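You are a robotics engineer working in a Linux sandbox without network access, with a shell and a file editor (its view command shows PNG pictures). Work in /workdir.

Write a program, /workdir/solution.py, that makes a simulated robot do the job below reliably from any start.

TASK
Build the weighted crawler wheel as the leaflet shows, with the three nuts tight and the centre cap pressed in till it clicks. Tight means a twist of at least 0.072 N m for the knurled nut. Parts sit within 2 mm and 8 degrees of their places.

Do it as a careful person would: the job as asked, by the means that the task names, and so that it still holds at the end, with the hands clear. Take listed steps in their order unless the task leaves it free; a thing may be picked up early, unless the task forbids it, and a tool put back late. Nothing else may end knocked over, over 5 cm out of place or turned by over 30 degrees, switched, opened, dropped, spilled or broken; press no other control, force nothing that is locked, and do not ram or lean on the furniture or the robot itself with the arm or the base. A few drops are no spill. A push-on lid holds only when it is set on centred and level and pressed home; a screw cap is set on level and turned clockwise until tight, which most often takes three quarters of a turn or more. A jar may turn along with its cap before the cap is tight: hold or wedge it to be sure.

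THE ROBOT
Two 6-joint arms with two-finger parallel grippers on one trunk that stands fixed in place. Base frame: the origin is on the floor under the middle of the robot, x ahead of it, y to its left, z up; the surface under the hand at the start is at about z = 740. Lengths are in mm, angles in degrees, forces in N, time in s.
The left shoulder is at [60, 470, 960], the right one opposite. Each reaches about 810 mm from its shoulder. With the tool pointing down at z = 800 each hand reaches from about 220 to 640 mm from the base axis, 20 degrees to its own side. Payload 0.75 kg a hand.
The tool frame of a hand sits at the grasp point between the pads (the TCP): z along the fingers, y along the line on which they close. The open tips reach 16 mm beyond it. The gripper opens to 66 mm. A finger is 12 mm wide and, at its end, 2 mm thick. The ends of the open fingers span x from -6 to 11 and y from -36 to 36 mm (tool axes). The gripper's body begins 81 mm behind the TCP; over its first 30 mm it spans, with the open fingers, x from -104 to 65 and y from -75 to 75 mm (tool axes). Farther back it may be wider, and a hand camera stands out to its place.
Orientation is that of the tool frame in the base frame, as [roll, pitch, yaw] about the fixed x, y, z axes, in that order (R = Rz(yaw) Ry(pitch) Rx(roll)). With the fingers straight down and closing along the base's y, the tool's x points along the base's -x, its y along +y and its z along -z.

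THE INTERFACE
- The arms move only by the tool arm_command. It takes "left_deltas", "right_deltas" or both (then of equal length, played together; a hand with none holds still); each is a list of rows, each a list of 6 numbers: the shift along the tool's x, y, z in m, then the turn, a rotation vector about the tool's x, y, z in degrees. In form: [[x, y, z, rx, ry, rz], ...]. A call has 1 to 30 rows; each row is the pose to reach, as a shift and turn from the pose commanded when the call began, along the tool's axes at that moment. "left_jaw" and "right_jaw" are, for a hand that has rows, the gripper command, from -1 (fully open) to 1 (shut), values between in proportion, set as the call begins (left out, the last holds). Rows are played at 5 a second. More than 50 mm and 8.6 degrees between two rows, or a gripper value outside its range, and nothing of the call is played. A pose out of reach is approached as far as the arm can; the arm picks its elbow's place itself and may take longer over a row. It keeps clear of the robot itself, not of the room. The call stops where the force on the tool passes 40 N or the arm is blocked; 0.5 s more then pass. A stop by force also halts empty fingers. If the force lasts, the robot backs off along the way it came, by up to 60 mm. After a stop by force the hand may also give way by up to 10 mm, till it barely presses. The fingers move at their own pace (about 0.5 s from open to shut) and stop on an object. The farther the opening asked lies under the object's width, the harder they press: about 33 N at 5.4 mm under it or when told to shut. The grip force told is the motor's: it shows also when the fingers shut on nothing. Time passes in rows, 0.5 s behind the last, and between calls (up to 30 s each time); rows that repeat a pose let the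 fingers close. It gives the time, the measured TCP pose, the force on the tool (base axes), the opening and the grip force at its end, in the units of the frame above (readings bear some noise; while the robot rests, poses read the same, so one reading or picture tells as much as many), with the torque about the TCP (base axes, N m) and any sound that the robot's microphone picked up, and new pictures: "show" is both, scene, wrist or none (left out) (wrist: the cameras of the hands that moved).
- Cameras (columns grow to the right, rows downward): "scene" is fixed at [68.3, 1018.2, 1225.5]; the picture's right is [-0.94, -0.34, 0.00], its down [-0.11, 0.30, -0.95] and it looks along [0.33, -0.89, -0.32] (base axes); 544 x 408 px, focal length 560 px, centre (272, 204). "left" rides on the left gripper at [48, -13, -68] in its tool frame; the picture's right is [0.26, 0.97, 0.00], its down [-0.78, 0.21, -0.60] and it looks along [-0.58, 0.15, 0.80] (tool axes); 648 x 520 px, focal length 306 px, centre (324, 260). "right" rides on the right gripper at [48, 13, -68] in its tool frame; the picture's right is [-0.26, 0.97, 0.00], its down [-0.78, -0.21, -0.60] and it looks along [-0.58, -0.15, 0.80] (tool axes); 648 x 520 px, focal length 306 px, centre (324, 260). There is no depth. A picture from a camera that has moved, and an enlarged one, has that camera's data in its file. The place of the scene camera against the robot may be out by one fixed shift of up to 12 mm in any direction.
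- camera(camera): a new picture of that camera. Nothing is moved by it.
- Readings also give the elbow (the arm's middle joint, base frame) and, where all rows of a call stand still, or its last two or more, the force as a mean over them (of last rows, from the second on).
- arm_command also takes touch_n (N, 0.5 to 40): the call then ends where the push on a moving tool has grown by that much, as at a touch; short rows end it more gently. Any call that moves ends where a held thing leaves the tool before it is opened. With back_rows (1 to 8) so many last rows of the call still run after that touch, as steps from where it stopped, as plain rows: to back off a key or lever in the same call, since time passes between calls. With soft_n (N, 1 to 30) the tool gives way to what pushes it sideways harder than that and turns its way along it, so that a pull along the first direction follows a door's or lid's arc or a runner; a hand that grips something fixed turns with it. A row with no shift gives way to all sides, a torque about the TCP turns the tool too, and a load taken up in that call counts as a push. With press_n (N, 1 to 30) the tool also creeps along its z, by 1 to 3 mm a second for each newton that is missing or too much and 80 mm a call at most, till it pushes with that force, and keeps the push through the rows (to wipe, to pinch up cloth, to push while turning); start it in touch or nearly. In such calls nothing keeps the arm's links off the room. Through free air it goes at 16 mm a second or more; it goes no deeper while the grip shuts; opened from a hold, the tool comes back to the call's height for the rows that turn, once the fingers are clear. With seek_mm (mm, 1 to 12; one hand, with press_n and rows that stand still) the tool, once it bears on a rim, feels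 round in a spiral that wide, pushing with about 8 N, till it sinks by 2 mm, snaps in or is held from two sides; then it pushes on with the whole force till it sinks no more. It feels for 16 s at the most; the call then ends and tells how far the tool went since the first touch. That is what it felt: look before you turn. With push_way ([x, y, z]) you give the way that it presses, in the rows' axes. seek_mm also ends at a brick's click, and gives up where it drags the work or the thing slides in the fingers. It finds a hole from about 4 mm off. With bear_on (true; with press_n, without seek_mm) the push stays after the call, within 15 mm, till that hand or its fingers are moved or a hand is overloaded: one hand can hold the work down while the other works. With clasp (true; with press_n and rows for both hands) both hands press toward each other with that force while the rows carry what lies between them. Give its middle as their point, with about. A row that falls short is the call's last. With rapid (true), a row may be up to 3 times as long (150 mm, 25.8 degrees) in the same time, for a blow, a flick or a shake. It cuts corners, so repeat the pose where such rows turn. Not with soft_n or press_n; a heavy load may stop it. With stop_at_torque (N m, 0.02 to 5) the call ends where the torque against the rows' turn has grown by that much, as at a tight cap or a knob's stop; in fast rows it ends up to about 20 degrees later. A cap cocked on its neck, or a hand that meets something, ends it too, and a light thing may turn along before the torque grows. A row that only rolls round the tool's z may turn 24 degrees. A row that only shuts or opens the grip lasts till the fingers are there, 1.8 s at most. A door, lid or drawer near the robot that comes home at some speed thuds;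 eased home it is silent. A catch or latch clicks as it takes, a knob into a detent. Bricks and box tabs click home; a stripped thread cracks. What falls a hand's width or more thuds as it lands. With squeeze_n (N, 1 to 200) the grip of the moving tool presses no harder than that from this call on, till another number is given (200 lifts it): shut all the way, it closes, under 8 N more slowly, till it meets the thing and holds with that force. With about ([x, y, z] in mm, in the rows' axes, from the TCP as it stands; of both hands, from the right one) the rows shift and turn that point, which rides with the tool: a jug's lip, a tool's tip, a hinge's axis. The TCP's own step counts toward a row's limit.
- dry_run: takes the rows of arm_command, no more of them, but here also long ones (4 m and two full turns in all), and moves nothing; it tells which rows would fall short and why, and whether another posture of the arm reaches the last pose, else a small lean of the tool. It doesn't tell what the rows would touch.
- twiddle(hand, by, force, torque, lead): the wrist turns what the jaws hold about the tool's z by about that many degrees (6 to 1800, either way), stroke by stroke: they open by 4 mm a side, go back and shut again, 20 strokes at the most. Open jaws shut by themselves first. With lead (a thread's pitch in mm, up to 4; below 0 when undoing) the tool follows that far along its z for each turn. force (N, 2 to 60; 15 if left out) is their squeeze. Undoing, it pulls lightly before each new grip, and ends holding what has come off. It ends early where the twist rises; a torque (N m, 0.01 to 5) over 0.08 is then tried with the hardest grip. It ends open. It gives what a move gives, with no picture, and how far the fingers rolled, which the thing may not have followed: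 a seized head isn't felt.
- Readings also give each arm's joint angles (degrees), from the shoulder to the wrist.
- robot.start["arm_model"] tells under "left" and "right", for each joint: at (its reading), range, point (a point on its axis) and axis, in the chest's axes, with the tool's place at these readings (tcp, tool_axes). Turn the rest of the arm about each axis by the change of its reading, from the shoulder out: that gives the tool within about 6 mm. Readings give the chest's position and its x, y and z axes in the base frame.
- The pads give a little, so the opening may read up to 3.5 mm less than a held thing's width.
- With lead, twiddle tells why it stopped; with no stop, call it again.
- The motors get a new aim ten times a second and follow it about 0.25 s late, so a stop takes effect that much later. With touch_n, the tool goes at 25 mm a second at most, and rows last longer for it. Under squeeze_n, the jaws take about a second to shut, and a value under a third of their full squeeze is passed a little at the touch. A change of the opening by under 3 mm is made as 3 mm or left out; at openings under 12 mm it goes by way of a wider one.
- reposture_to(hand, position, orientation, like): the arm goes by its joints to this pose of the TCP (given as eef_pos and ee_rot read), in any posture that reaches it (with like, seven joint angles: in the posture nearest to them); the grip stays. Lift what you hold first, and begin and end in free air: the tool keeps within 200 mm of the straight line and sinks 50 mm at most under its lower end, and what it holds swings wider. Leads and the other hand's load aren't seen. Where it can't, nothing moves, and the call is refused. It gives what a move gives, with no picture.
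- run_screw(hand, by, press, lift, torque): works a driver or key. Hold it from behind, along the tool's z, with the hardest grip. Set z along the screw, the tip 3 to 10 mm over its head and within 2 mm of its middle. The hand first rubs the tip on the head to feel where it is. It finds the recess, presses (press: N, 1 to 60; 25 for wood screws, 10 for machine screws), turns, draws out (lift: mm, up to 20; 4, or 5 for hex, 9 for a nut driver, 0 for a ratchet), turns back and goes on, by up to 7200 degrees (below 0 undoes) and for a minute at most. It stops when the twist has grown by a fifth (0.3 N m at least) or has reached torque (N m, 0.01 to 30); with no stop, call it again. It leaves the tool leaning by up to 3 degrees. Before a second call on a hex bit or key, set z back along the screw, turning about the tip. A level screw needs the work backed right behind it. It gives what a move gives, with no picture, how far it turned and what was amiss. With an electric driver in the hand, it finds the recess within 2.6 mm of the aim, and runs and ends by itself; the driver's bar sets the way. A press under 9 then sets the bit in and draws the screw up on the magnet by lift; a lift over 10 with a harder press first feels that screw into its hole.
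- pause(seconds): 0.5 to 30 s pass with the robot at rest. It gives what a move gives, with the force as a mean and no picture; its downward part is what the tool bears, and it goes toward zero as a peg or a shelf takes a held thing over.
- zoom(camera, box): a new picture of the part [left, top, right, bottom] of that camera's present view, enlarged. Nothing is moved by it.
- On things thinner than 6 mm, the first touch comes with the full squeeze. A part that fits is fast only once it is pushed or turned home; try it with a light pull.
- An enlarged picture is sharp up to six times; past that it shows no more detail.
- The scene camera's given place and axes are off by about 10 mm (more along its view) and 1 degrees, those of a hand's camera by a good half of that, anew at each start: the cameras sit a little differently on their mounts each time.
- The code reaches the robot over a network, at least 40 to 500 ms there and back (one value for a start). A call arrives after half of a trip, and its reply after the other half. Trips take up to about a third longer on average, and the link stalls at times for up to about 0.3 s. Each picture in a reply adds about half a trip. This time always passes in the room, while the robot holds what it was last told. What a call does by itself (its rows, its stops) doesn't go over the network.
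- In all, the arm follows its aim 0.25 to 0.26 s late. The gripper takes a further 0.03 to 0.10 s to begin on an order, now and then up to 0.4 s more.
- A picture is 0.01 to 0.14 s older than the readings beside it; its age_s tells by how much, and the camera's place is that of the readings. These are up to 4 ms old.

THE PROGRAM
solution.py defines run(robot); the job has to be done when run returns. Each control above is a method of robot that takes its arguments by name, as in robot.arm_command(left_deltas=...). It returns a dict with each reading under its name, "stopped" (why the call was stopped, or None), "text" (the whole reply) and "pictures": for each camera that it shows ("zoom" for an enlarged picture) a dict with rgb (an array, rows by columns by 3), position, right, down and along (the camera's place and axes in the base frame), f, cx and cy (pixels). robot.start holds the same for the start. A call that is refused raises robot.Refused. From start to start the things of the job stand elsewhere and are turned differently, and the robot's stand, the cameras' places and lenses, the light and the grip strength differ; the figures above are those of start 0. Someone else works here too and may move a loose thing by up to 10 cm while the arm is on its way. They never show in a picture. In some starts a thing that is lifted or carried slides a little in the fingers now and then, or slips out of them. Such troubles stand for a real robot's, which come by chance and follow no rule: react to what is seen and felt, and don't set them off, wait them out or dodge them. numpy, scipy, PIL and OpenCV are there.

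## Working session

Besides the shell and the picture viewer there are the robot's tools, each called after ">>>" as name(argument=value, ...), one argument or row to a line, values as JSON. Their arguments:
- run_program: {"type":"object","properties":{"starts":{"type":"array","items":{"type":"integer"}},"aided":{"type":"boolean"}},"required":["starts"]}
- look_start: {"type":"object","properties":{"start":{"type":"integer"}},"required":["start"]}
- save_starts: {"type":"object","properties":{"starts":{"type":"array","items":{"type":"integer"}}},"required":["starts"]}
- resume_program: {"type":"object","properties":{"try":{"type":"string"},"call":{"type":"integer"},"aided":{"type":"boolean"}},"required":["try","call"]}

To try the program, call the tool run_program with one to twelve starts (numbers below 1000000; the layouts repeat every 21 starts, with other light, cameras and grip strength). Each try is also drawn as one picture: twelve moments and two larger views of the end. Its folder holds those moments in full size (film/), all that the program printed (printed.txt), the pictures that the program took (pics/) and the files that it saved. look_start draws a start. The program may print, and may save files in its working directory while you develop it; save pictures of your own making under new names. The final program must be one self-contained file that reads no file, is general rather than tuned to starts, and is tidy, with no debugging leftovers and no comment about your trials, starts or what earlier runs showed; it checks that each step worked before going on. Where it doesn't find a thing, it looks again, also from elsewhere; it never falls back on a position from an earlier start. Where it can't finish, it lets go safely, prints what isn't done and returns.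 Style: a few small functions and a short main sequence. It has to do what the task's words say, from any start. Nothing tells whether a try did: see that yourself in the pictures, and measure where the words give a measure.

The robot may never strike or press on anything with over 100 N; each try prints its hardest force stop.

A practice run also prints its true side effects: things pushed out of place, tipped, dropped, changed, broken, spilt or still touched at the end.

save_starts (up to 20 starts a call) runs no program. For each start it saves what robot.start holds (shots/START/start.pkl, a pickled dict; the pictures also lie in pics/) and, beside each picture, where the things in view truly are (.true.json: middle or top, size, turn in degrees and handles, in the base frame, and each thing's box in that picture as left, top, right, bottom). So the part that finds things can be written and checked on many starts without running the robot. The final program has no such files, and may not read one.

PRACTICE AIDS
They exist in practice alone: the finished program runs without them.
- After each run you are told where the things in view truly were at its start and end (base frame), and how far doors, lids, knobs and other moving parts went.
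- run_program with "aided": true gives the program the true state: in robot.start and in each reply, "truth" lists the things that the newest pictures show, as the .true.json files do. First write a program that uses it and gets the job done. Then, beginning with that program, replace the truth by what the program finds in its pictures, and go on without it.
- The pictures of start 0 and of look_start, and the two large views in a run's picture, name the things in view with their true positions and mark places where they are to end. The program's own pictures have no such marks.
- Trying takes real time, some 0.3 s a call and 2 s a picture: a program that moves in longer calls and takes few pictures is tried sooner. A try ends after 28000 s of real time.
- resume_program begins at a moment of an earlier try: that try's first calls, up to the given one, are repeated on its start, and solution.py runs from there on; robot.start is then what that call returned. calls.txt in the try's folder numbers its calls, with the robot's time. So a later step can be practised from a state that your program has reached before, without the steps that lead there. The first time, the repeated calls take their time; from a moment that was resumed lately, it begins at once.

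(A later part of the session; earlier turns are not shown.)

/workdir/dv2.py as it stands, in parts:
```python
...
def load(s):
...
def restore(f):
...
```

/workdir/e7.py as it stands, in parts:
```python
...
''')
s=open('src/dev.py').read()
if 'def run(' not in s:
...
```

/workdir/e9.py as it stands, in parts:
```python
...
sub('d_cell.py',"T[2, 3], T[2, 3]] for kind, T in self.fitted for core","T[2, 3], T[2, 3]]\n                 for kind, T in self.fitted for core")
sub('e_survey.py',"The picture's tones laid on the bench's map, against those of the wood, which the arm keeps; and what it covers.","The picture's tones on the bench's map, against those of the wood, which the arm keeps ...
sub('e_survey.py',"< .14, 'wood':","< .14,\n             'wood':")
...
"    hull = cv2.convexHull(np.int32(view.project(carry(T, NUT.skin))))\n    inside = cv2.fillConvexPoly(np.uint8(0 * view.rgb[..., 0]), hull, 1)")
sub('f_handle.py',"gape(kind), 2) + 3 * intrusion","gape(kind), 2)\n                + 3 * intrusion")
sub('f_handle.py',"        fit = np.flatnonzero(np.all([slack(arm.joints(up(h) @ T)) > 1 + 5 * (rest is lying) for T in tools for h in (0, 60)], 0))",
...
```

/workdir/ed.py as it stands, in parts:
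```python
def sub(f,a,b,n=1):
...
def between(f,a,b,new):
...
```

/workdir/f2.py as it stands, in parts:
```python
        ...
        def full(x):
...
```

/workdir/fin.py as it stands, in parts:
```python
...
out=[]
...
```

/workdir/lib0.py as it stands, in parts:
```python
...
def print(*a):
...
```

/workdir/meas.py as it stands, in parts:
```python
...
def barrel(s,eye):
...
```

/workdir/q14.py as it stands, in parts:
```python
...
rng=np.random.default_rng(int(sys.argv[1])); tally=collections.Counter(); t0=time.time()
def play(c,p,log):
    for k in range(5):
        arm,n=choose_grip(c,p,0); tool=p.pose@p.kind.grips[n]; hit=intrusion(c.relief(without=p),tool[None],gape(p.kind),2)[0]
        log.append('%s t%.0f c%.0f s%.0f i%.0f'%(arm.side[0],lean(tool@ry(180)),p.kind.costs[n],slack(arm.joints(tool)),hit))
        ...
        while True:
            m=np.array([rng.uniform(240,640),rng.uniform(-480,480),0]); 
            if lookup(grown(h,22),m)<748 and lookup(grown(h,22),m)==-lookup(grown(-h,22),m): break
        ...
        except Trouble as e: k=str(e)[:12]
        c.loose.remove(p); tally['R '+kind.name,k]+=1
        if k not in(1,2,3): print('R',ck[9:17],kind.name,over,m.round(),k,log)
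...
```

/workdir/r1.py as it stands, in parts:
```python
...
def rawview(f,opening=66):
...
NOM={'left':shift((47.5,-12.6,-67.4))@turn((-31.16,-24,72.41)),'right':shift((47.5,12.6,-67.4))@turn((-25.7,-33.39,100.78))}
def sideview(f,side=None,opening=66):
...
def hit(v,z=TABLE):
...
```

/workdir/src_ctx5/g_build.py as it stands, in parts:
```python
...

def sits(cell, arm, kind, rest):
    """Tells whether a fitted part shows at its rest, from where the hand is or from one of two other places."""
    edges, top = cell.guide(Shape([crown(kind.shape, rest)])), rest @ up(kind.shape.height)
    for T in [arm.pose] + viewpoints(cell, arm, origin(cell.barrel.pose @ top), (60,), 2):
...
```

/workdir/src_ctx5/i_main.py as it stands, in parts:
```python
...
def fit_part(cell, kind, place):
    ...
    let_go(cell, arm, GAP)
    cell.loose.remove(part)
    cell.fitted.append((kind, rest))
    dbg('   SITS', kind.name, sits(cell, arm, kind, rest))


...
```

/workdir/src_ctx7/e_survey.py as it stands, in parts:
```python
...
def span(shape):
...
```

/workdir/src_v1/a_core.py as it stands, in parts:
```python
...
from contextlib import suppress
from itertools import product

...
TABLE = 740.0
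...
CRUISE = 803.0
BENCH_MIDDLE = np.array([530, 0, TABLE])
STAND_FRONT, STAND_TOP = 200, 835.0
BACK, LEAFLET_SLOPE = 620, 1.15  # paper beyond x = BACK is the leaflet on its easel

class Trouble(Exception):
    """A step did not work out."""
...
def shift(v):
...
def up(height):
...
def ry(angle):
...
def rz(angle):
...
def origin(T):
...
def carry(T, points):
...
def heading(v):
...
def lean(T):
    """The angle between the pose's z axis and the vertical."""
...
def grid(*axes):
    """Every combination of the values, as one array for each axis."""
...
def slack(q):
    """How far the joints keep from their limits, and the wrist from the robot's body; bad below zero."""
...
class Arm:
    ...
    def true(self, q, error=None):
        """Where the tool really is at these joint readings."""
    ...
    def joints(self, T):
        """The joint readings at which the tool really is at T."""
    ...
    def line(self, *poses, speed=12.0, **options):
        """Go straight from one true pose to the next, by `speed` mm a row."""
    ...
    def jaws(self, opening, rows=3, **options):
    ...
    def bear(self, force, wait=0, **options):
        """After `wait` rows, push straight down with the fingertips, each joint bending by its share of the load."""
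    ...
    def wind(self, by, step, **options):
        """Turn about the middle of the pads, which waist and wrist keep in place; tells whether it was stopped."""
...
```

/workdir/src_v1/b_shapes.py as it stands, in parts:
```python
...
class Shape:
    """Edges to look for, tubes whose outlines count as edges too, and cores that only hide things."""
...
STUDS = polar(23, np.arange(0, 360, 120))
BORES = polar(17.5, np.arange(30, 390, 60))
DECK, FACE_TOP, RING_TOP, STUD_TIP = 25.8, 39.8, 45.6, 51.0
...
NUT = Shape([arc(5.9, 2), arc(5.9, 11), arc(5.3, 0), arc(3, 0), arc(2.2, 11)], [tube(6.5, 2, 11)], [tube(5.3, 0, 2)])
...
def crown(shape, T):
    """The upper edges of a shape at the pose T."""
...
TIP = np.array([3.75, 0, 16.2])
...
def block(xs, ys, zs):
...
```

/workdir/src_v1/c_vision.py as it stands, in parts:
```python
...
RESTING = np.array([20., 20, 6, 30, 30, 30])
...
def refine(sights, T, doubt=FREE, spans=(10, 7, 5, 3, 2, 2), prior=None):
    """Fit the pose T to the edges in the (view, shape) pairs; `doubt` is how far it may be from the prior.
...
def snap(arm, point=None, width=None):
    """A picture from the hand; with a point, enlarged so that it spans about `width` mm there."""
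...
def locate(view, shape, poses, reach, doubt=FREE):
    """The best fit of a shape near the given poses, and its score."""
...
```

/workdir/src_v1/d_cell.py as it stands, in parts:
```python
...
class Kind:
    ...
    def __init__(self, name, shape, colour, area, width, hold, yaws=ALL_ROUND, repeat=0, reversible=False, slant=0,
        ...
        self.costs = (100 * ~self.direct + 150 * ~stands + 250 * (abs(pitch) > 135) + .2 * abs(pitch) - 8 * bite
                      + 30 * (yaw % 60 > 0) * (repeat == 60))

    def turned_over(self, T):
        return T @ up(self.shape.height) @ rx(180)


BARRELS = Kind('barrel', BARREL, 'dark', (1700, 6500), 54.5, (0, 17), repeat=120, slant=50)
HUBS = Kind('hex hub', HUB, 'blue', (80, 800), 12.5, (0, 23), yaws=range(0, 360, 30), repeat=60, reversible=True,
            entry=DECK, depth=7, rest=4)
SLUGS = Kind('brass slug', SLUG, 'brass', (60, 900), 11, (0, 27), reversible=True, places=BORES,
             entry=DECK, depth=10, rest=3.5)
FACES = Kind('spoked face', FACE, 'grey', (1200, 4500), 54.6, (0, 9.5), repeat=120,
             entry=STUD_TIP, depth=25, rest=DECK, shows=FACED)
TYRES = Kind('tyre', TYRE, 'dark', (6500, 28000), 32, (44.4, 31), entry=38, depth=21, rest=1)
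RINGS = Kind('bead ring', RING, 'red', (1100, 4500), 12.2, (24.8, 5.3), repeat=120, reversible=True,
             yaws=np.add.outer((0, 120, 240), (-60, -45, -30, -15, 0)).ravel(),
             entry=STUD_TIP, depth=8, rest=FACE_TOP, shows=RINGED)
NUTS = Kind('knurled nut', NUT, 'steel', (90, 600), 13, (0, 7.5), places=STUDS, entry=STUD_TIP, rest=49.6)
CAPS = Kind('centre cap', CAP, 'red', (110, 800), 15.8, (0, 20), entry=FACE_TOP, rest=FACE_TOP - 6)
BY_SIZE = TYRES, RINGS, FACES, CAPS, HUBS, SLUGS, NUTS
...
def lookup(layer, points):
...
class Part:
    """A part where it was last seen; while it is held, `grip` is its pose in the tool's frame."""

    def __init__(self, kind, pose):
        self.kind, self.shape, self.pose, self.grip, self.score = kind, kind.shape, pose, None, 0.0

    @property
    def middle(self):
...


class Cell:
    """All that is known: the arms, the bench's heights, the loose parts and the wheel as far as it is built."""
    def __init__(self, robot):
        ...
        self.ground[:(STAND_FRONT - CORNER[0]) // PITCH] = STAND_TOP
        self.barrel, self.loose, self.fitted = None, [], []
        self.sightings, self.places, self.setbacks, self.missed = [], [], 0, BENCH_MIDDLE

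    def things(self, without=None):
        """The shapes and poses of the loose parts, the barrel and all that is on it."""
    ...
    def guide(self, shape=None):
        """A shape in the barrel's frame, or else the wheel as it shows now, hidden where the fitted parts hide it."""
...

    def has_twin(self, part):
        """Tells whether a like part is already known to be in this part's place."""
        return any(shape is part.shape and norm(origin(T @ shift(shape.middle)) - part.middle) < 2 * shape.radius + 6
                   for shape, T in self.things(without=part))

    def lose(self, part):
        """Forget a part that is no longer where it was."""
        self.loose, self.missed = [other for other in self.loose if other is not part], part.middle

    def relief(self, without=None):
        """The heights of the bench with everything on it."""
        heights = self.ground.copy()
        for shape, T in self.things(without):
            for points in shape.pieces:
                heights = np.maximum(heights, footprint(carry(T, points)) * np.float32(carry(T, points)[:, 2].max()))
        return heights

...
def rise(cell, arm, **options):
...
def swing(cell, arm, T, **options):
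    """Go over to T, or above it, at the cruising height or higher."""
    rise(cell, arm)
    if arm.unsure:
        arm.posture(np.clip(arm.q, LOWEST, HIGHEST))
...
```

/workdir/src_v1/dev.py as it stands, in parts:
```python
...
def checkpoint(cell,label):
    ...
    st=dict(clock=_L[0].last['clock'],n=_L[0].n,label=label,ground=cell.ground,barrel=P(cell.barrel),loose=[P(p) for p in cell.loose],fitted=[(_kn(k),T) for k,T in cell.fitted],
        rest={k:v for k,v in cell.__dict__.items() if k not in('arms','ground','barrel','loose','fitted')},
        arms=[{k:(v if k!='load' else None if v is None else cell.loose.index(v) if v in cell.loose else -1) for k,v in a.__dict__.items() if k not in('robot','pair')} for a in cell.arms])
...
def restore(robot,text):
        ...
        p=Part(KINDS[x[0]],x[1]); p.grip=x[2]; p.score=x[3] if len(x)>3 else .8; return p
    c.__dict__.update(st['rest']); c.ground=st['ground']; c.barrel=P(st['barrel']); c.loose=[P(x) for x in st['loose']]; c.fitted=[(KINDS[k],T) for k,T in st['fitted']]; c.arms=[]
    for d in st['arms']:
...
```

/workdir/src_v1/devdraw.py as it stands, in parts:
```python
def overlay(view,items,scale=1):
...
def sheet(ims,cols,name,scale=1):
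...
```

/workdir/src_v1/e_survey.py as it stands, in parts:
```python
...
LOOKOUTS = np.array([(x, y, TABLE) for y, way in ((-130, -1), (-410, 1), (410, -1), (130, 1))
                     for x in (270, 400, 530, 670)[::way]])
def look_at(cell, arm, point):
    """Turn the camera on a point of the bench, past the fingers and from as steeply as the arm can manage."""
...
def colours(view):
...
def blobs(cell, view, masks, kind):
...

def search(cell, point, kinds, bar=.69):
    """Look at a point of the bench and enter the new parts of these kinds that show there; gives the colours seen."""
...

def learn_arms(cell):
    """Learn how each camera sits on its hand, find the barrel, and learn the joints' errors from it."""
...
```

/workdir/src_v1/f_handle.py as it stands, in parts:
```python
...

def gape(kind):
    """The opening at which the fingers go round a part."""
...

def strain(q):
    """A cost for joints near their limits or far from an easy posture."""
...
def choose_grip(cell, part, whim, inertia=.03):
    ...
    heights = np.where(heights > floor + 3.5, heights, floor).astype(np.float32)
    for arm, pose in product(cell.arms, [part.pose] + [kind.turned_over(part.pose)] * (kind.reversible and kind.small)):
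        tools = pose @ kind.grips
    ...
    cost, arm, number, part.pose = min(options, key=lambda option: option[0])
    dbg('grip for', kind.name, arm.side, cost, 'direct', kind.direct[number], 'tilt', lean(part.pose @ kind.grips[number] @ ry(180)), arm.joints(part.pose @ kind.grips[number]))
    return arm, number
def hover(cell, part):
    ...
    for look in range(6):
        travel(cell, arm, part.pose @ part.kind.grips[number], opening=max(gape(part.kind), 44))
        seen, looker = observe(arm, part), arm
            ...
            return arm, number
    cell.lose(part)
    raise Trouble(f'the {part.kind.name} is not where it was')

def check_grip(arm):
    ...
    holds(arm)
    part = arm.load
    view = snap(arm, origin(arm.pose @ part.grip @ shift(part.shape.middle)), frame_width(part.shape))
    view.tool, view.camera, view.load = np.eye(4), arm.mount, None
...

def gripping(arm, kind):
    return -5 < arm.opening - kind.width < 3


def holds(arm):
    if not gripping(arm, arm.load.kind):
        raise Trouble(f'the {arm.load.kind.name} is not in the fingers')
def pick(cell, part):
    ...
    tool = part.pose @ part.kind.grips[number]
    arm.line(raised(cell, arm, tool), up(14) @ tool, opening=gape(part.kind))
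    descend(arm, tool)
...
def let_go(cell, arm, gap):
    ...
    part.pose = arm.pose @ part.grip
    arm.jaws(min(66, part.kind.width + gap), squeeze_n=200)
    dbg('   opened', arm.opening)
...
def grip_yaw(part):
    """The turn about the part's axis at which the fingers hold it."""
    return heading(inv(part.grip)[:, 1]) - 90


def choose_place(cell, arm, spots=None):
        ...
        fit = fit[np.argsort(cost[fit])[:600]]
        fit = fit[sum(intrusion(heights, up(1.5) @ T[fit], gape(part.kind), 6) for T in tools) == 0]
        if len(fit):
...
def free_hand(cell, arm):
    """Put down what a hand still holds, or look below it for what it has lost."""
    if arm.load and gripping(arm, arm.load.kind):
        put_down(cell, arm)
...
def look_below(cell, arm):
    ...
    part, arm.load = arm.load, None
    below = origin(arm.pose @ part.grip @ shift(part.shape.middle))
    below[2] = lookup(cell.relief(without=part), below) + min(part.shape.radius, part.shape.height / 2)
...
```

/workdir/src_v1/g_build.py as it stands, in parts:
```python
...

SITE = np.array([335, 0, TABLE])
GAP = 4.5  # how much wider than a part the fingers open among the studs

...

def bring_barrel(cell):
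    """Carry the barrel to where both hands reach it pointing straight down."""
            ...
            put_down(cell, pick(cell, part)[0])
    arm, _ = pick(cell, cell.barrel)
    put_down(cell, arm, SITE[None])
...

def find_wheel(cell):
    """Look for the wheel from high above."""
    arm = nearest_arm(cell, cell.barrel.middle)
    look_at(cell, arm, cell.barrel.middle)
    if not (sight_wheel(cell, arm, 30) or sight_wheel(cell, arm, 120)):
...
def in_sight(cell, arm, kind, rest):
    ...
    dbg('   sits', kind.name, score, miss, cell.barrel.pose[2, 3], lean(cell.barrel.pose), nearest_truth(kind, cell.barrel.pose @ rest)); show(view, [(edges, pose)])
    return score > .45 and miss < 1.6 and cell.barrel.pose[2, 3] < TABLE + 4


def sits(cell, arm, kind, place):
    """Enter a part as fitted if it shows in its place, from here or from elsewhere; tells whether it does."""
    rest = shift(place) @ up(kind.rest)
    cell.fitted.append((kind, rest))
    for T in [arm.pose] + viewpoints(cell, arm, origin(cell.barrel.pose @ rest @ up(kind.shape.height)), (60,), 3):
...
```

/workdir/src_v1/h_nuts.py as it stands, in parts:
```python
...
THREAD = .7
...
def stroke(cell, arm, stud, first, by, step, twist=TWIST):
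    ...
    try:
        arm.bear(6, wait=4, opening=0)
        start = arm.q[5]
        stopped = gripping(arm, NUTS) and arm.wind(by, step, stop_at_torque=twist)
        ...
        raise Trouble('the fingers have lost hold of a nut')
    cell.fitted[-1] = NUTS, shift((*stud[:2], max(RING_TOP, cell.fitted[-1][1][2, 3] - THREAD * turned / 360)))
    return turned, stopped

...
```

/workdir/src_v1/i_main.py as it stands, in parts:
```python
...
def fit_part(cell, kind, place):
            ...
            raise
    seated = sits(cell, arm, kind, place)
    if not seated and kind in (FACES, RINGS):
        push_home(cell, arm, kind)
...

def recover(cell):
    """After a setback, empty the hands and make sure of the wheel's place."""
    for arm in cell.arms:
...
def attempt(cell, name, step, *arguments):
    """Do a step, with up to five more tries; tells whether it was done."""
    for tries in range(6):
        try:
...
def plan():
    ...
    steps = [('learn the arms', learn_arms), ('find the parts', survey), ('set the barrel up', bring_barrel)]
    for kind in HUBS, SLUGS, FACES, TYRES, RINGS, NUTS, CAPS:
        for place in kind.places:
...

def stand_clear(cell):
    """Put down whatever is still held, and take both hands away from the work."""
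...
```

View /workdir/v/a.png

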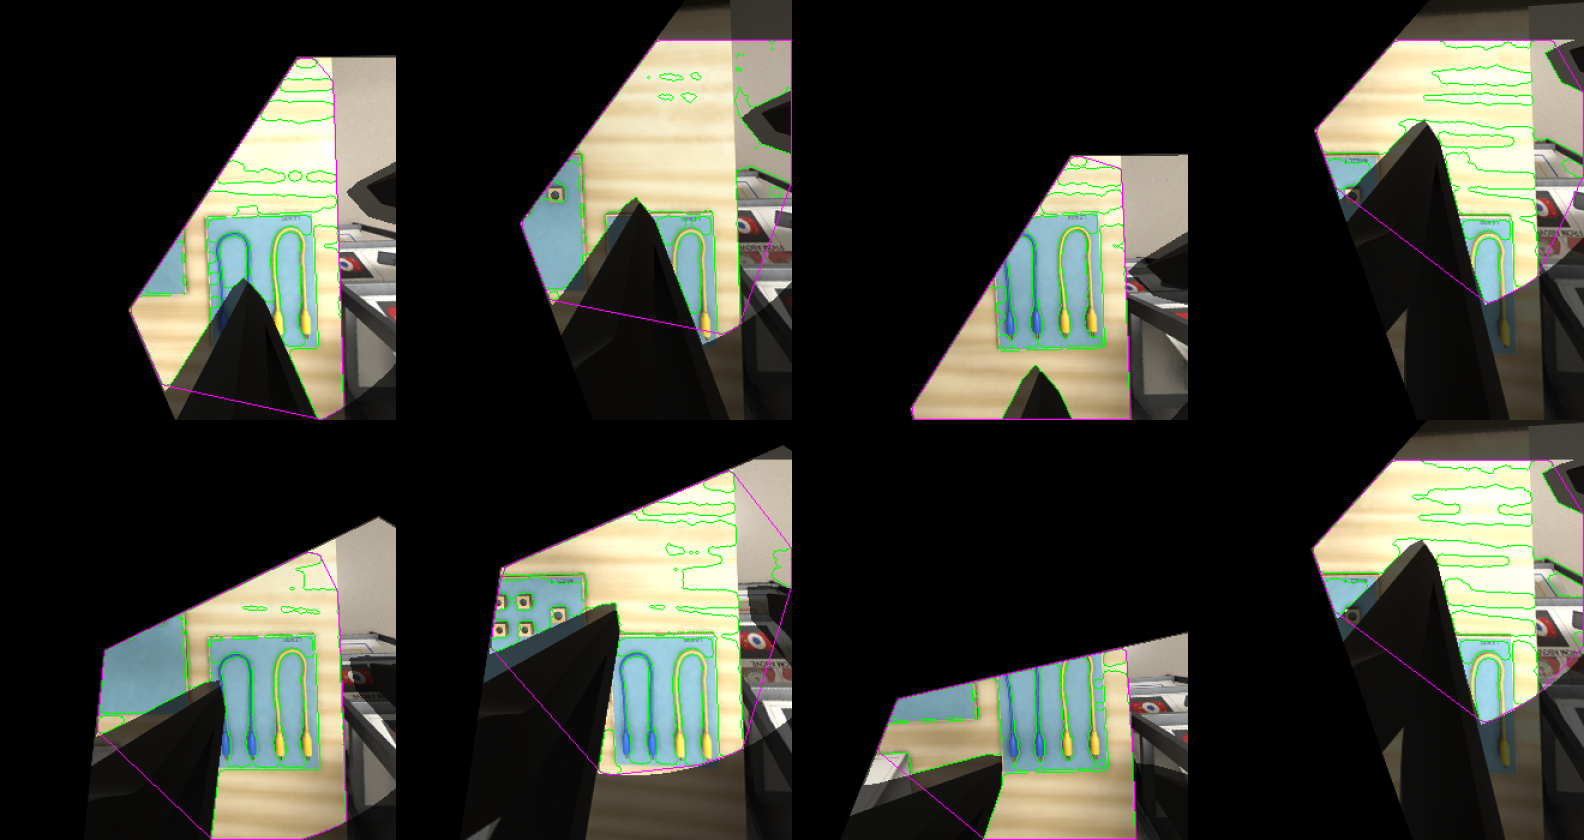

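```bash
cd /workdir && cat > r3.py <<'E'
exec(open('r1.py').read())
R='runs/037_start1027/pics/'
c=Cell.__new__(Cell); c.loose=[]; c.barrel=Part(BARRELS,np.eye(4))
base=[(HUBS,up(4))]+[(SLUGS,shift(b)@up(3.5)) for b in BORES]+[(FACES,up(DECK)),(TYRES,up(1)),(RINGS,up(FACE_TOP)),(NUTS,shift(STUDS[0])@up(RING_TOP))]
ims=[]; out={}
for n in (531,539,542,545,552,554,563,566,573,575,581,583,589,592):
    f=R+'%d_zoom.png'%n; best=None
    for side in NOM:
        v=sideview(f,side); v.opening=None
        c.fitted=base; g=c.guide(); p=hit(v,780); p[2]=TABLE
        T,s=locate(v,g,shift(p)@rz(np.arange(0,360,7)),60,np.array([20,20,8,5,5,30.]))
        if best is None or s>best[1]: best=T,s,v
        break
    T,s,v=best; rest=shift(STUDS[1])@up(NUTS.rest); c.fitted=base+[(NUTS,rest)]
    edges,top=c.guide(Shape([crown(NUT,rest)])),rest@up(11)
    pose,score=refine([(v,edges)],T,np.array([2.,2,2,1,1,1]))
    seen,due=origin(inv(v.camera)@np.array([pose,T])@top); miss=norm(seen*due[2]/seen[2]-due)
    print(n,'wheel %.2f'%s,origin(T),'%.0f'%heading(T[:,0]),'nut %.2f miss %.2f'%(score,miss)); out[n]=T
    ims.append(overlay(v,[(g,T),(edges,pose)]))
pickle.dump(out,open('w1027.pkl','wb'))
sheet(ims[:8],4,'v/a.png',.6)
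E
python r3.py; grep -h '   wheel 7' runs/035_*/dbg.txt | sed 's/.*\[\([^]]*\)\]$/\1/' | awk '{a=$3<0?-$3:$3; if(a>12) print a}' | sort -n | tail -12 | tr '\n' ' '; echo; grep -h '   wheel 45' runs/035_*/dbg.txt | cut -c1-160 | tail
```

```text
531 wheel 0.40 [342.13   9.74 742.05] -53 nut 0.29 miss 1.27
539 wheel 0.58 [335.61  -4.71 752.68] -175 nut 0.94 miss 2.60
542 wheel 0.67 [330.7   -2.15 748.14] -55 nut 0.52 miss 0.59
545 wheel 0.63 [337.11  20.27 735.46] -57 nut 0.33 miss 1.58
552 wheel 0.78 [346.64  13.7  735.71] -50 nut 0.43 miss 0.69
554 wheel 0.63 [331.27  23.86 735.35] -51 nut 0.49 miss 1.04
563 wheel 0.79 [358.58  22.38 736.54] -58 nut 0.33 miss 1.18
566 wheel 0.62 [340.54  20.32 735.63] -60 nut 0.48 miss 0.67
573 wheel 0.78 [360.32  18.45 736.81] -58 nut 0.32 miss 1.25
575 wheel 0.64 [340.64  20.5  735.52] -60 nut 0.47 miss 0.42
581 wheel 0.79 [355.76  10.82 735.63] -58 nut 0.35 miss 1.23
583 wheel 0.64 [340.58  20.24 735.69] -60 nut 0.47 miss 0.65
589 wheel 0.79 [366.63  17.82 736.58] -64 nut 0.36 miss 0.56
592 wheel 0.63 [347.59  16.93 735.51] -65 nut 0.30 miss 0.55
13.25 14.57 19.2 
[316 687s c38]    wheel 45 0.57 [332.81   4.11 745.93] 0.39 [-0.26  0.03  5.05] [-1.08 -0.15 -0.36]
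[320 692s c39]    wheel 45 0.54 [332.33   5.09 746.44] 0.66 [-0.48  0.98  0.52] [-0.23 -0.14  0.69]
[325 703s c41]    wheel 45 0.60 [332.17   3.93 743.44] 0.34 [-0.16 -1.16 -3.  ] [ 0.27  0.16 -1.38]
[344 751s c43]    wheel 45 0.61 [332.35   6.36 742.27] 0.29 [-0.89  4.31 -4.17] [0.67 0.29 0.06]
[364 798s c46]    wheel 45 0.60 [332.2    6.12 742.53] 0.36 [-1.92  1.98 -2.44] [ 0.36 -0.11  0.84]
[384 842s c49]    wheel 45 0.62 [331.89   6.4  742.31] 0.29 [ 0.01  2.01 -1.71] [ 0.17  0.18 -0.63]
[405 896s c52]    wheel 45 0.60 [332.45   6.49 742.08] 0.32 [ 0.12  1.51 -3.3 ] [ 0.36  0.35 -0.72]
[425 940s c55]    wheel 45 0.61 [332.16   6.5  742.06] 0.33 [-1.97  2.15 -3.19] [ 0.58 -0.21  0.64]
[849 2121s c93]    wheel 45 0.84 [326.15 -25.58 740.1 ] 0.92 [-0.42  8.07  0.06] [  0.51   0.07 -19.38]
```

View /workdir/v/a.png

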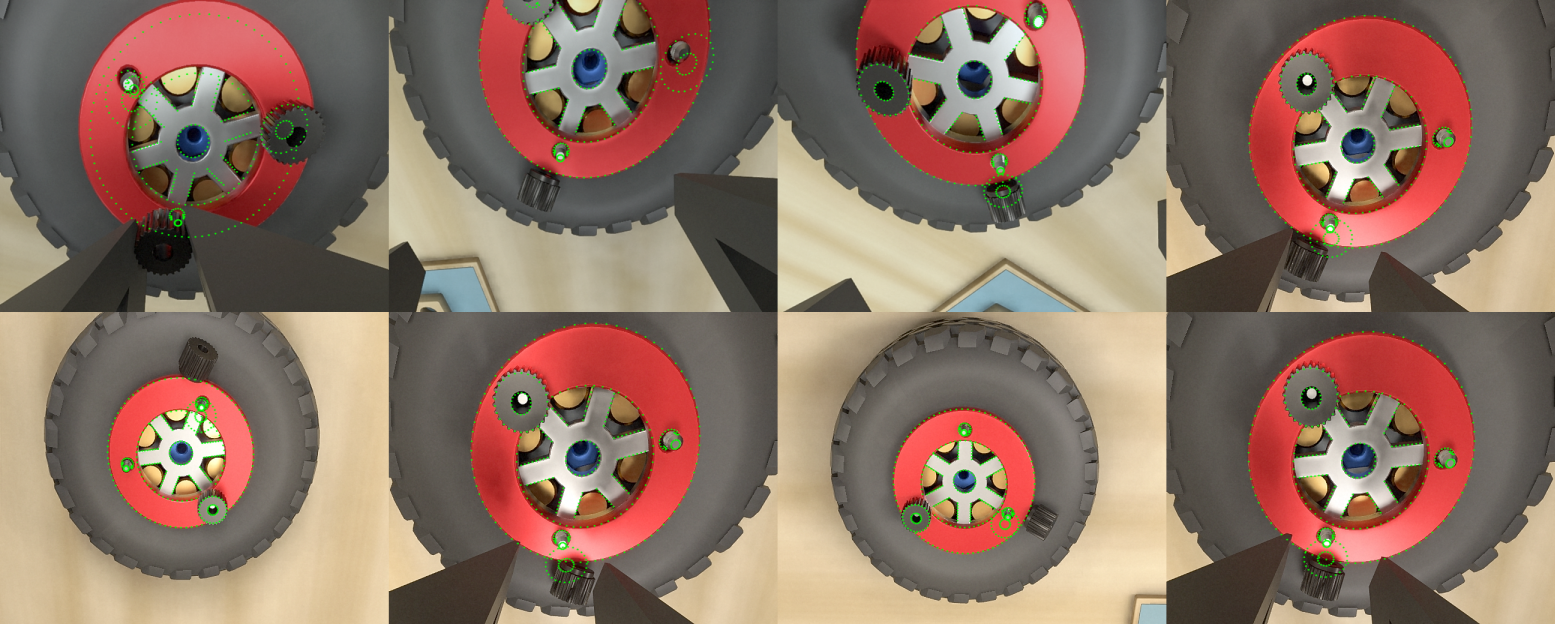

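```bash
cd /workdir && cat ed.py && cat > p1.py <<'E'
exec(open('ed.py').read())
# ---- core
sub('a_core','from itertools import product','from itertools import islice, product')
# ---- kinds: end-to-end grips
sub('d_cell','''                      + 30 * (yaw % 60 > 0) * (repeat == 60))
''','''                      + 30 * (yaw % 60 > 0) * (repeat == 60))
        self.spans = np.full(len(self.grips), width)
        if self.small:
            self.add_end_grips()

    def add_end_grips(self):
        """Grips from end to end, which serve to bring a part nearer that lies crosswise far out."""
        roll, spin, bite = grid(range(0, 360, 5), (-90, 90), (1.5, 3, 4.5))
        grips = shift(self.shape.middle) @ rz(roll) @ ry(90) @ rz(spin) @ up(bite) @ shift(-TIP)
        self.grips, self.costs = np.r_[self.grips, grips], np.r_[self.costs, 310 - 8 * bite]
        self.direct, self.spans = np.r_[self.direct, bite < 0], np.r_[self.spans, 0 * bite + self.shape.height]
''')
sub('d_cell','''    """A part where it was last seen; while it is held, `grip` is its pose in the tool's frame."""
''','''    """A part where it was last seen; while it is held, `grip` is its pose in the tool's frame
    and `width` what the fingers span."""
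''')
sub('d_cell','''kind, kind.shape, pose, None, 0.0
''','''kind, kind.shape, pose, None, 0.0
        self.width = kind.width
''')
sub('d_cell','''        self.barrel, self.loose, self.fitted = None, [], []
        self.sightings, self.places, self.setbacks, self.missed = [], [], 0, BENCH_MIDDLE
''','''        self.barrel, self.loose, self.fitted, self.missed, self.wanted = None, [], [], [], None
        self.sightings, self.places, self.setbacks = [], [], 0
''')
between('d_cell','    def has_twin','    def relief','''    def has_twin(self, part):
        """Tells whether a like part is already known to be in this part's place."""
        middles = [origin(T @ shift(shape.middle)) for shape, T in self.things(without=part) if shape is part.shape]
        return any(norm((middle - part.middle)[:2]) < 2 * part.shape.radius + 6 for middle in middles)

    def lose(self, part):
        """Give up a part's place, and note that the part has to be looked for."""
        self.loose, self.wanted = [other for other in self.loose if other is not part], part.kind
        self.missed.append(part)

    def misses(self, part):
        """How often a like part has been missed in this part's place, as a drawing of one would be each time."""
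        return sum(other.kind is part.kind and norm(other.middle - part.middle) < 25 for other in self.missed)

''')
sub('a_core','BENCH_MIDDLE = np.array([530, 0, TABLE])\n','BENCH_MIDDLE = np.array([530, 0, TABLE])\nSITE = np.array([335, 0, TABLE])  # where the wheel is built\n')
sub('g_build','SITE = np.array([335, 0, TABLE])\n','')
# ---- survey
between('e_survey','def search(','def learn_arms','''def enter(cell, arm, kind, middles, bar):
    """Enter the new parts of a kind that the camera sees near these points."""
    for middle in middles:
        part = Part(kind, shift(middle - kind.shape.middle))
        if observe(arm, part, 12 + kind.shape.radius / 2, bar if kind.small else .55) and not cell.has_twin(part):
            cell.loose.append(part)


def search(cell, point, kinds, bar=.69):
    """Look at a point of the bench and enter the new parts of these kinds that show there; gives the colours seen."""
    arm = nearest_arm(cell, point)
    look_at(cell, arm, point)
    view = snap(arm)
    masks = colours(view)
    for kind in kinds:
        enter(cell, arm, kind, blobs(cell, view, masks, kind), bar)
    return masks


def survey(cell):
    """Look over the whole bench for the parts and for what stands in the way."""
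    chart(cell, [search(cell, point, BY_SIZE) for point in LOOKOUTS])


def fallen(cell, shape, points, without=None):
    """Where the middle of a shape would be that has fallen at these points."""
    return np.c_[points[:, :2], lookup(cell.relief(without), points) + min(shape.radius, shape.height / 2)]


def search_wheel(cell, kind, bar):
    """Look all over the wheel and close beside it, where no patch of colour would tell a fallen part."""
    arm = nearest_arm(cell, cell.barrel.middle)
    look_at(cell, arm, cell.barrel.middle)
    radius = max(fitted.shape.radius for fitted in (BARRELS, *(fitted for fitted, _ in cell.fitted)))
    spots = block(range(-80, 81, 20), range(-80, 81, 20), [0])
    spots = spots[norm(spots, axis=1) < (radius + 14 if kind.small else 25)]
    enter(cell, arm, kind, fallen(cell, kind.shape, carry(cell.barrel.pose, spots)), bar)


def searches(cell, kind, bar):
    """Search for parts of a kind, outward from where a part was last missed; yields after each look."""
    last = cell.missed[-1].middle if cell.missed else BENCH_MIDDLE
    for count, point in enumerate([last, *sorted(LOOKOUTS, key=lambda point: norm(point - last))]):
        yield search(cell, point, [kind], bar)
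        if count == 2 and cell.barrel:
            yield search_wheel(cell, kind, bar)


def find(cell, kind):
    """The most promising loose part of a kind, and first any that lies on the wheel; searches if none is known."""
    def promise(part):
        return part.score - .2 * cell.misses(part) + (norm((part.middle - SITE)[:2]) < 70)

    for bar, misses in (.69, 1), (.6, 9):
        for _ in chain([None], searches(cell, kind, bar)):
            known = [part for part in cell.loose if part.kind is kind and cell.misses(part) <= misses]
            if known:
                return max(known, key=promise)
        cell.setbacks += 1
    raise Trouble(f'no {kind.name} is to be seen')


def find_again(cell):
    """Look round for the part that has just gone missing, lest something be put on top of it."""
    kind, cell.wanted = cell.wanted, None
    for _ in islice(searches(cell, kind, .69), 5):
        if sum(shape is kind.shape for shape, _ in cell.things()) >= len(kind.places):
            return


''')
sub('a_core','from itertools import islice, product','from itertools import chain, islice, product')
# ---- handling
between('f_handle','def gape(','def strain','''def gape(kind, width):
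    """The opening at which the fingers go round a part where it has that width."""
    return min(66, width + (9 if kind.small else 14))


''')
between('f_handle','    for arm, pose in product(cell.arms, [part.pose]','    dbg(\'grip for\'','''    poses = [part.pose] + [kind.turned_over(part.pose)] * (kind.reversible and kind.small)
    for arm, pose, width in product(cell.arms, poses, set(kind.spans)):
        tools = pose @ kind.grips
        q = arm.joints(tools)
        fit = np.flatnonzero((kind.spans == width) & (tools[:, 2, 2] < -.55) & (abs(tools[:, 2, 1]) < .3)
                             & (slack(q) > 0) & (slack(arm.joints(up(45) @ tools)) > 0))
        cost = (kind.costs[fit] + strain(q[fit]) + 40 * abs(tools[fit, 2, 1]) + inertia * norm(q[fit] - arm.q, axis=1)
                + 150 * intrusion(heights, tools[fit], gape(kind, width), 2)
                + 3 * intrusion(heights, tools[fit], gape(kind, width), 6)
                + 8 * np.sin(np.radians(q[fit, 5] + 137 * whim)) * bool(whim) + 50 * cramped[arm])
        options += [(cost[k], arm, fit[k], pose, width) for k in np.argsort(cost)[:1] if cost[k] < 700]
    if not options:
        cell.lose(part)
        raise Trouble(f'the {kind.name} cannot be reached where it lies')
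    cost, arm, number, part.pose, part.width = min(options, key=lambda option: option[0])
''')
sub('f_handle','opening=max(gape(part.kind), 44))','opening=max(gape(part.kind, part.width), 44))')
sub('f_handle','''def gripping(arm, kind):
    return -5 < arm.opening - kind.width < 3
''','''def gripping(arm, width):
    return -5 < arm.opening - width < 3
''')
sub('f_handle','    if not gripping(arm, arm.load.kind):','    if not gripping(arm, arm.load.width):')
sub('f_handle','up(14) @ tool, opening=gape(part.kind))','up(14) @ tool, opening=gape(part.kind, part.width))')
sub('f_handle','arm.jaws(min(66, part.kind.width + gap)','arm.jaws(min(66, part.width + gap)')
sub('f_handle','''    return heading(inv(part.grip)[:, 1]) - 90
''','''    tool = inv(part.grip)
    return heading(tool[:, 1]) - 90 if abs(tool[2, 1]) < .7 else heading(-tool[:, 2])
''')
sub('f_handle','up(1.5) @ T[fit], gape(part.kind), 6)','up(1.5) @ T[fit], gape(part.kind, part.width), 6)')
sub('f_handle','    if arm.load and gripping(arm, arm.load.kind):','    if arm.load and gripping(arm, arm.load.width):')
between('f_handle','    below = origin(arm.pose @ part.grip','    rise(cell, arm)\n    arm.line(up(40)','''    below = fallen(cell, part.shape, carry(arm.pose @ part.grip, [part.shape.middle]), without=part)[0]
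    part.pose = shift(below - part.shape.middle)
''')
# ---- building
between('g_build','def bring_barrel','    arm, _ = pick(cell, cell.barrel)','''def in_the_way(cell):
    return [part for part in cell.loose if norm((part.middle - SITE)[:2]) < part.shape.radius + 75]


def bring_barrel(cell):
    """Clear the site, where both hands reach pointing straight down, and carry the barrel there."""
    search(cell, SITE, BY_SIZE)
    for part in in_the_way(cell):
        put_down(cell, pick(cell, part)[0])
    if in_the_way(cell):
        raise Trouble('the site is not clear')
''')
sub('g_build','    return score > .45 and miss < 1.6','    return score > (.62 if kind.small else .45) and miss < 1.6')
sub('g_build','''def sits(cell, arm, kind, place):
    """Enter a part as fitted if it shows in its place, from here or from elsewhere; tells whether it does."""
    rest = shift(place) @ up(kind.rest)
''','''def sits(cell, arm, kind, rest):
    """Enter a part as fitted if it shows at its rest, from here or from elsewhere; tells whether it does."""
''')
# ---- nuts
between('h_nuts','    try:\n        arm.bear(6, wait=4','    if arm.unsure:','''    start, height = arm.q[5], cell.fitted[-1][1][2, 3]
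    try:
        arm.bear(6, wait=4, opening=0)
        stopped = gripping(arm, NUTS.width) and arm.wind(by, step, stop_at_torque=twist)
        dbg('   stroke', step, stopped, arm.q[5] - start, arm.opening, origin(inv(cell.barrel.pose @ shift(stud)) @ arm.pose @ shift(TIP)), arm.robot.last[arm.side + '_ft_force'], arm.robot.last[arm.side + '_gripper_force'])
    finally:
        turned, gripped = arm.q[5] - start, gripping(arm, NUTS.width)
        cell.fitted[-1] = NUTS, shift((*stud[:2], max(RING_TOP, height - THREAD * turned / 360)))
        arm.line(*[arm.pose] * 3, up(12) @ arm.pose, opening=24)
''')
sub('h_nuts','''    cell.fitted[-1] = NUTS, shift((*stud[:2], max(RING_TOP, cell.fitted[-1][1][2, 3] - THREAD * turned / 360)))
''','')
# ---- main
sub('i_main','''    part = arm.load
    try:''','''    part, rest = arm.load, shift(place) @ up(kind.rest)
    try:''')
sub('i_main','        cell.lose(part)\n        let_go','        cell.loose.remove(part)\n        let_go')
between('i_main','    seated = sits(cell, arm, kind, place)\n    if not seated and','def recover','''    seated = sits(cell, arm, kind, rest)
    if not seated and kind in (FACES, RINGS):
        push_home(cell, arm, kind)
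        seated = sits(cell, arm, kind, rest)
    if not seated:
        cell.lose(part)
        raise Trouble(f'the {kind.name} does not sit in its place')


def fit_nut(cell, stud):
    """Put a nut on a stud, unless one still sits there from the last try, and make it tight."""
    kind, rest = cell.fitted[-1]
    if kind is not NUTS or norm((origin(rest) - stud)[:2]) > 1:
        fit_part(cell, NUTS, stud)
    elif not sits(cell, nearest_arm(cell, cell.barrel.middle), *cell.fitted.pop()):
        cell.lose(Part(NUTS, cell.barrel.pose @ rest))
        raise Trouble('a nut has come off its stud')
    tighten(cell, stud)


''')
sub('i_main','''    """After a setback, empty the hands and make sure of the wheel's place."""''','''    """After a setback, empty the hands, make sure of the wheel's place and look for what has gone missing."""''')
sub('i_main','''        find_wheel(cell)
''','''        find_wheel(cell)
    if cell.wanted:
        find_again(cell)
''')
sub('i_main','''with up to five more tries; tells whether it was done."""
    for tries in range(6):''','''with up to nine more tries; tells whether it was done."""
    for tries in range(10):''')
between('i_main','    for kind in HUBS, SLUGS, FACES','def stand_clear','''    for kind in HUBS, SLUGS, FACES, TYRES, RINGS:
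        steps += [(f'fit a {kind.name}', fit_part, kind, place) for place in kind.places]
    steps += [('fit a nut and tighten it', fit_nut, stud) for stud in STUDS]
    return steps + [('press the centre cap in', fit_part, CAPS, CAPS.places[0])]


''')
E
python p1.py && python fin.py /tmp/t.py && git diff --no-index --stat src_v1 src | tail -12
```

```text
def sub(f,a,b,n=1):
    s=open('src/'+f).read()
    assert s.count(a)>=1,(f,a)
    open('src/'+f,'w').write(s.replace(a,b) if n==0 else s.replace(a,b,n))
def between(f,a,b,new):
    s=open('src/'+f).read(); i=s.index(a); j=s.index(b,i) if b else len(s)
    open('src/'+f,'w').write(s[:i]+new+s[j:])Traceback (most recent call last):
  File "/workdir/p1.py", line 3, in <module>
    sub('a_core','from itertools import product','from itertools import islice, product')
    ~~~^^^^^^^^^^^^^^^^^^^^^^^^^^^^^^^^^^^^^^^^^^^^^^^^^^^^^^^^^^^^^^^^^^^^^^^^^^^^^^^^^^
  File "<string>", line 2, in sub
FileNotFoundError: [Errno 2] No such file or directory: 'src/a_core'
```

```bash
cd /workdir && sed -i -E "s/(sub|between)\('([a-i]_[a-z]+)',/\1('\2.py',/" p1.py && python p1.py && python fin.py /tmp/t.py && diff -rq src_v1 src; python - <<'E'
s=open('dv2.py').read()
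s=s.replace("c.__dict__.update(st['rest']); c.ground","c.__dict__.update(st['rest']); c.missed=[]; c.wanted=None; c.ground")
open('dv2.py','w').write(s)
s=open('q14.py').read()
s=s.replace("gape(p.kind)","gape(p.kind,p.width)").replace("c.loose.remove(p);","c.loose=[x for x in c.loose if x is not p];").replace("rng.uniform(240,640),rng.uniform(-480,480)","rng.uniform(240,720),rng.uniform(-500,500)")
open('q14.py','w').write(s)
s=open('src/dev.py').read()
s=s.replace("not in('arms','ground','barrel','loose','fitted')","not in('arms','ground','barrel','loose','fitted','missed','wanted')").replace("c.__dict__.update(st['rest']); c.ground","c.__dict__.update(st['rest']); c.missed=[]; c.wanted=None; c.ground")
open('src/dev.py','w').write(s)
E
time timeout 550 python q14.py 1 8
```

```text
unused top: ['run']
unused in Trouble [] set()
unused in Arm [] set()
unused in Shape [] set()
unused in View [] set()
unused in Kind [] set()
unused in Part [] set()
unused in Cell [] set()
shadow behind_fingers {'enter'}
UNDEFINED line {'speed'}
1698 lines; longest 120 [] functions 167
Files src_v1/a_core.py and src/a_core.py differ
Files src_v1/d_cell.py and src/d_cell.py differ
Files src_v1/e_survey.py and src/e_survey.py differ
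Files src_v1/f_handle.py and src/f_handle.py differ
Files src_v1/g_build.py and src/g_build.py differ
Files src_v1/h_nuts.py and src/h_nuts.py differ
Files src_v1/i_main.py and src/i_main.py differ
start101 knurled nut [508. 190. 752.] the knurled  []
start101 knurled nut [458. 184. 749.] the knurled  []
start101 knurled nut [460. 231. 747.] the knurled  []
start101 hex hub [691. 441. 756.] the hex hub  []
start103 knurled nut [474. 285. 749.] the knurled  []
start85/ knurled nut [450.  89. 746.] the knurled  []
start85/ knurled nut [451. 177. 753.] the knurled  []
start85/ knurled nut [496. 130. 751.] the knurled  []
R start85/ knurled nut False [ 634. -163.  746.] the knurled  []
R start85/ hex hub False [651. -67. 746.] the hex hub  []
start87/ knurled nut [602. 147. 749.] the knurled  []
start87/ knurled nut [447. 138. 752.] the knurled  []
R start87/ brass slug False [302. -43. 746.] 4 ['l t5 c231 s10 i0', '-> [491.  76.] lean 90', 'l t5 c231 s8 i0', '-> [491.  76.] lean 90', 'l t40 c86 s13 i0', '-> [260. 204.] lean 0', 'l t0 c-36 s20 i0']
start88/ knurled nut [499. 159. 751.] the knurled  []
start88/ knurled nut [517. 185. 750.] the knurled  []
start88/ knurled nut [496. 204. 751.] the knurled  []
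start89/ knurled nut [488. 189. 745.] the knurled  []
start89/ knurled nut [489. 142. 747.] the knurled  []
start92/ knurled nut [495. 205. 752.] the knurled  []
start92/ knurled nut [496. 160. 746.] the knurled  []
start92/ knurled nut [446. 116. 747.] the knurled  []
start92/ knurled nut [453. 169. 751.] the knurled  []
start93/ knurled nut [451. 152. 751.] the knurled  []
start93/ knurled nut [502.  61. 749.] the knurled  []
start93/ knurled nut [493. 566. 738.] the knurled  []
start93/ knurled nut [481. 208. 748.] the knurled  []
start93/ knurled nut [452.  65. 752.] the knurled  []
start97/ knurled nut [499. 127. 751.] the knurled  []
start97/ knurled nut [ 607. -399.  745.] the knurled  []
start97/ knurled nut [485. 287. 748.] the knurled  []
start99/ knurled nut [449.  93. 748.] the knurled  []
start99/ knurled nut [448. 137. 752.] the knurled  []
start99/ knurled nut [477. 238. 755.] the knurled  []
start99/ knurled nut [ 705. -246.  749.] the knurled  []
R start106 hex hub False [599. -20. 746.] 4 ['r t45 c286 s4 i0', '-> [419. -99.] lean 90', 'r t18 c254 s5 i0', '-> [419. -99.] lean 90', 'r t30 c88 s12 i0', '-> [ 356. -228.] lean 0', 'r t0 c-36 s30 i0']
R start110 hex hub False [663. -76. 746.] the hex hub  []
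[(('R brass slug', 2), 40), (('R brass slug', 3), 3), (('R brass slug', 4), 1), (('R centre cap', 2), 15), (('R centre cap', 3), 29), (('R hex hub', 'the hex hub '), 2), (('R hex hub', 2), 32), (('R hex hub', 3), 9), (('R hex hub', 4), 1), (('R knurled nut', 'the knurled '), 1), (('R knurled nut', 2), 12), (('R knurled nut', 3), 31), (('bead ring', 1), 22), (('brass slug', 1), 1), (('brass slug', 2), 16), (('centre cap', 1), 4), (('centre cap', 2), 8), (('centre cap', 3), 14), (('hex hub', 'the hex hub '), 1), (('hex hub', 2), 6), (('knurled nut', 'the knurled '), 30), (('knurled nut', 1), 1), (('knurled nut', 2), 14), (('knurled nut', 3), 26), (('spoked face', 1), 11), (('spoked face', 2), 11), (('tyre', 1), 20), (('tyre', 2), 2)] 134.2887327671051
real	2m15.107s
user	2m15.056s
sys	0m0.159s
```

```bash
cd /workdir && sed -i 's/def enter(/def register(/; s/    enter(cell, arm/    register(cell, arm/; s/"""Enter the new parts of a kind that the camera sees near these points/"""Enter the new parts of a kind that the camera sees near these points/' src/e_survey.py && grep -n 'register' src/*.py && cat > r4.py <<'E'
exec(open('dv2.py').read())
import collections
# reachability map over position x yaw for lying small parts, on a real ground map
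c=restore('runs/030_start122/ck_*_s3.txt'); print([(p.kind.name,p.middle.round(),round(lean(p.pose)),round(heading(p.pose[:,2]))) for p in c.loose if p.kind is NUTS])
c.loose=[]
for kind in (NUTS,):
  for y in (-400,-300,-200,-129,-60,0):
    row=[]
    for x in (600,630,653,680,710,740):
        s=''
        for yaw in range(0,180,15):
            m=np.array([x,y,0.]); m[2]=min(747,lookup(c.ground,m))+kind.width/2
            p=Part(kind,rested(kind,shift(m)@rz(yaw)@ry(90)@shift(-kind.shape.middle)))
            try: a,n=choose_grip(c,p,0); s+='e' if p.width!=kind.width else 's'
            except Trouble: s+='.'
        row.append(s+' %3.0f'%(lookup(c.ground,m)-740))
    print(kind.name,'%5d'%y,' | '.join(row))
E
time python r4.py; python - <<'E'
import json,glob
for f in sorted(glob.glob('/workdir/shots/*/pics/000_scene.true.json')):
    s=int(f.split('/')[3]); 
    if s%21==17:
        j=json.load(open(f)); j=j if isinstance(j,list) else j.get('things',j)
        print(s,[(t['centre'],t.get('yaw'),t.get('tilt')) for t in j if t['name']=='knurled nut'])
E
```

```text
src/e_survey.py:170:def register(cell, arm, kind, middles, bar):
src/e_survey.py:185:        register(cell, arm, kind, blobs(cell, view, masks, kind), bar)
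src/e_survey.py:206:    register(cell, arm, kind, fallen(cell, kind.shape, carry(cell.barrel.pose, spots)), bar)
[('knurled nut', array([ 657., -135.,  747.]), 90, 48), ('knurled nut', array([380., 108., 746.]), 0, 0), ('knurled nut', array([ 604., -387.,  748.]), 0, 0)]
knurled nut  -400 ssssssssssss   0 | ssssssssssss   0 | ssssssssssse   0 | ssssssssssss   0 | ssssss..ssss   0 | ssss.....sss   0
knurled nut  -300 ssssssssssss   7 | ssssssssssss   7 | .ssss.......   0 | ssssssssssss   0 | ssssseeeeess   0 | ssss..eee..s   0
knurled nut  -200 ssssssssssss   7 | ssssssssssss   7 | ..ss........   0 | ssssseeeeess   0 | ............  28 | ............  62
knurled nut  -129 ssssssssssee   0 | sssssss..eee   0 | .sssss.eeees   0 | sssss..eee..   0 | ............  25 | ............  60
knurled nut   -60 sssssseeeeee   0 | ssssss.eeee.   0 | .sss....e...   0 | ............   0 | ............  25 | ............  60
knurled nut     0 .ssse...esss   0 | ............   0 | ............   0 | ............   0 | ............  28 | ............  62
17 [([370.0, 23.0, 745.0], 42.0, 0), ([653.0, -129.0, 746.0], 139.0, 90)]
real	0m35.275s
user	0m35.316s
sys	0m0.136s
```

```bash
cd /workdir && cat > r5.py <<'E'
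exec(open('r1.py').read())
ims=[]
for f in sorted(glob.glob('runs/037_start1025/pics/*_zoom.png'),key=lambda f:int(f.split('/')[-1].split('_')[0])):
    v=rawview(f); p=hit(v,746)
    if norm(p[:2]-(653,-129))<45:
        side='right' if origin(v.camera)[1]<-100 else 'left'; v=sideview(f,side); v.opening=None
        v.arm.wood=np.array([.12,.3,5.]); raw=v.rgb
        T,s=locate(v,NUT,guesses(NUTS,p,True),18,RESTING); print(f[-14:],origin(v.camera),p,'%.2f'%s,lean(T).round(),heading(T[:,2]).round()); ims.append(overlay(v,[(NUT,T)]))
        v.rgb=unstriped(v,p); T,s=locate(v,NUT,guesses(NUTS,p,True),18,RESTING); print('   unstriped %.2f'%s,lean(T).round(),heading(T[:,2]).round(),origin(T@shift(NUT.middle))); v.rgb=raw; ims.append(overlay(v,[(NUT,T)]))
sheet(ims,4,'v/a.png',.6)
E
python r5.py
```

```text
s/065_zoom.png [ 494.7 -202.2 1016.3] [ 658.8  -142.25  746.  ] 0.81 82.0 -134.0
   unstriped 0.81 97.0 -130.0 [ 663.47 -139.94  737.73]
s/754_zoom.png [ 646.4 -149.8  893.7] [ 646.31 -122.59  746.  ] 0.66 88.0 -179.0
   unstriped 0.61 89.0 -131.0 [ 645.12 -120.93  739.59]
```

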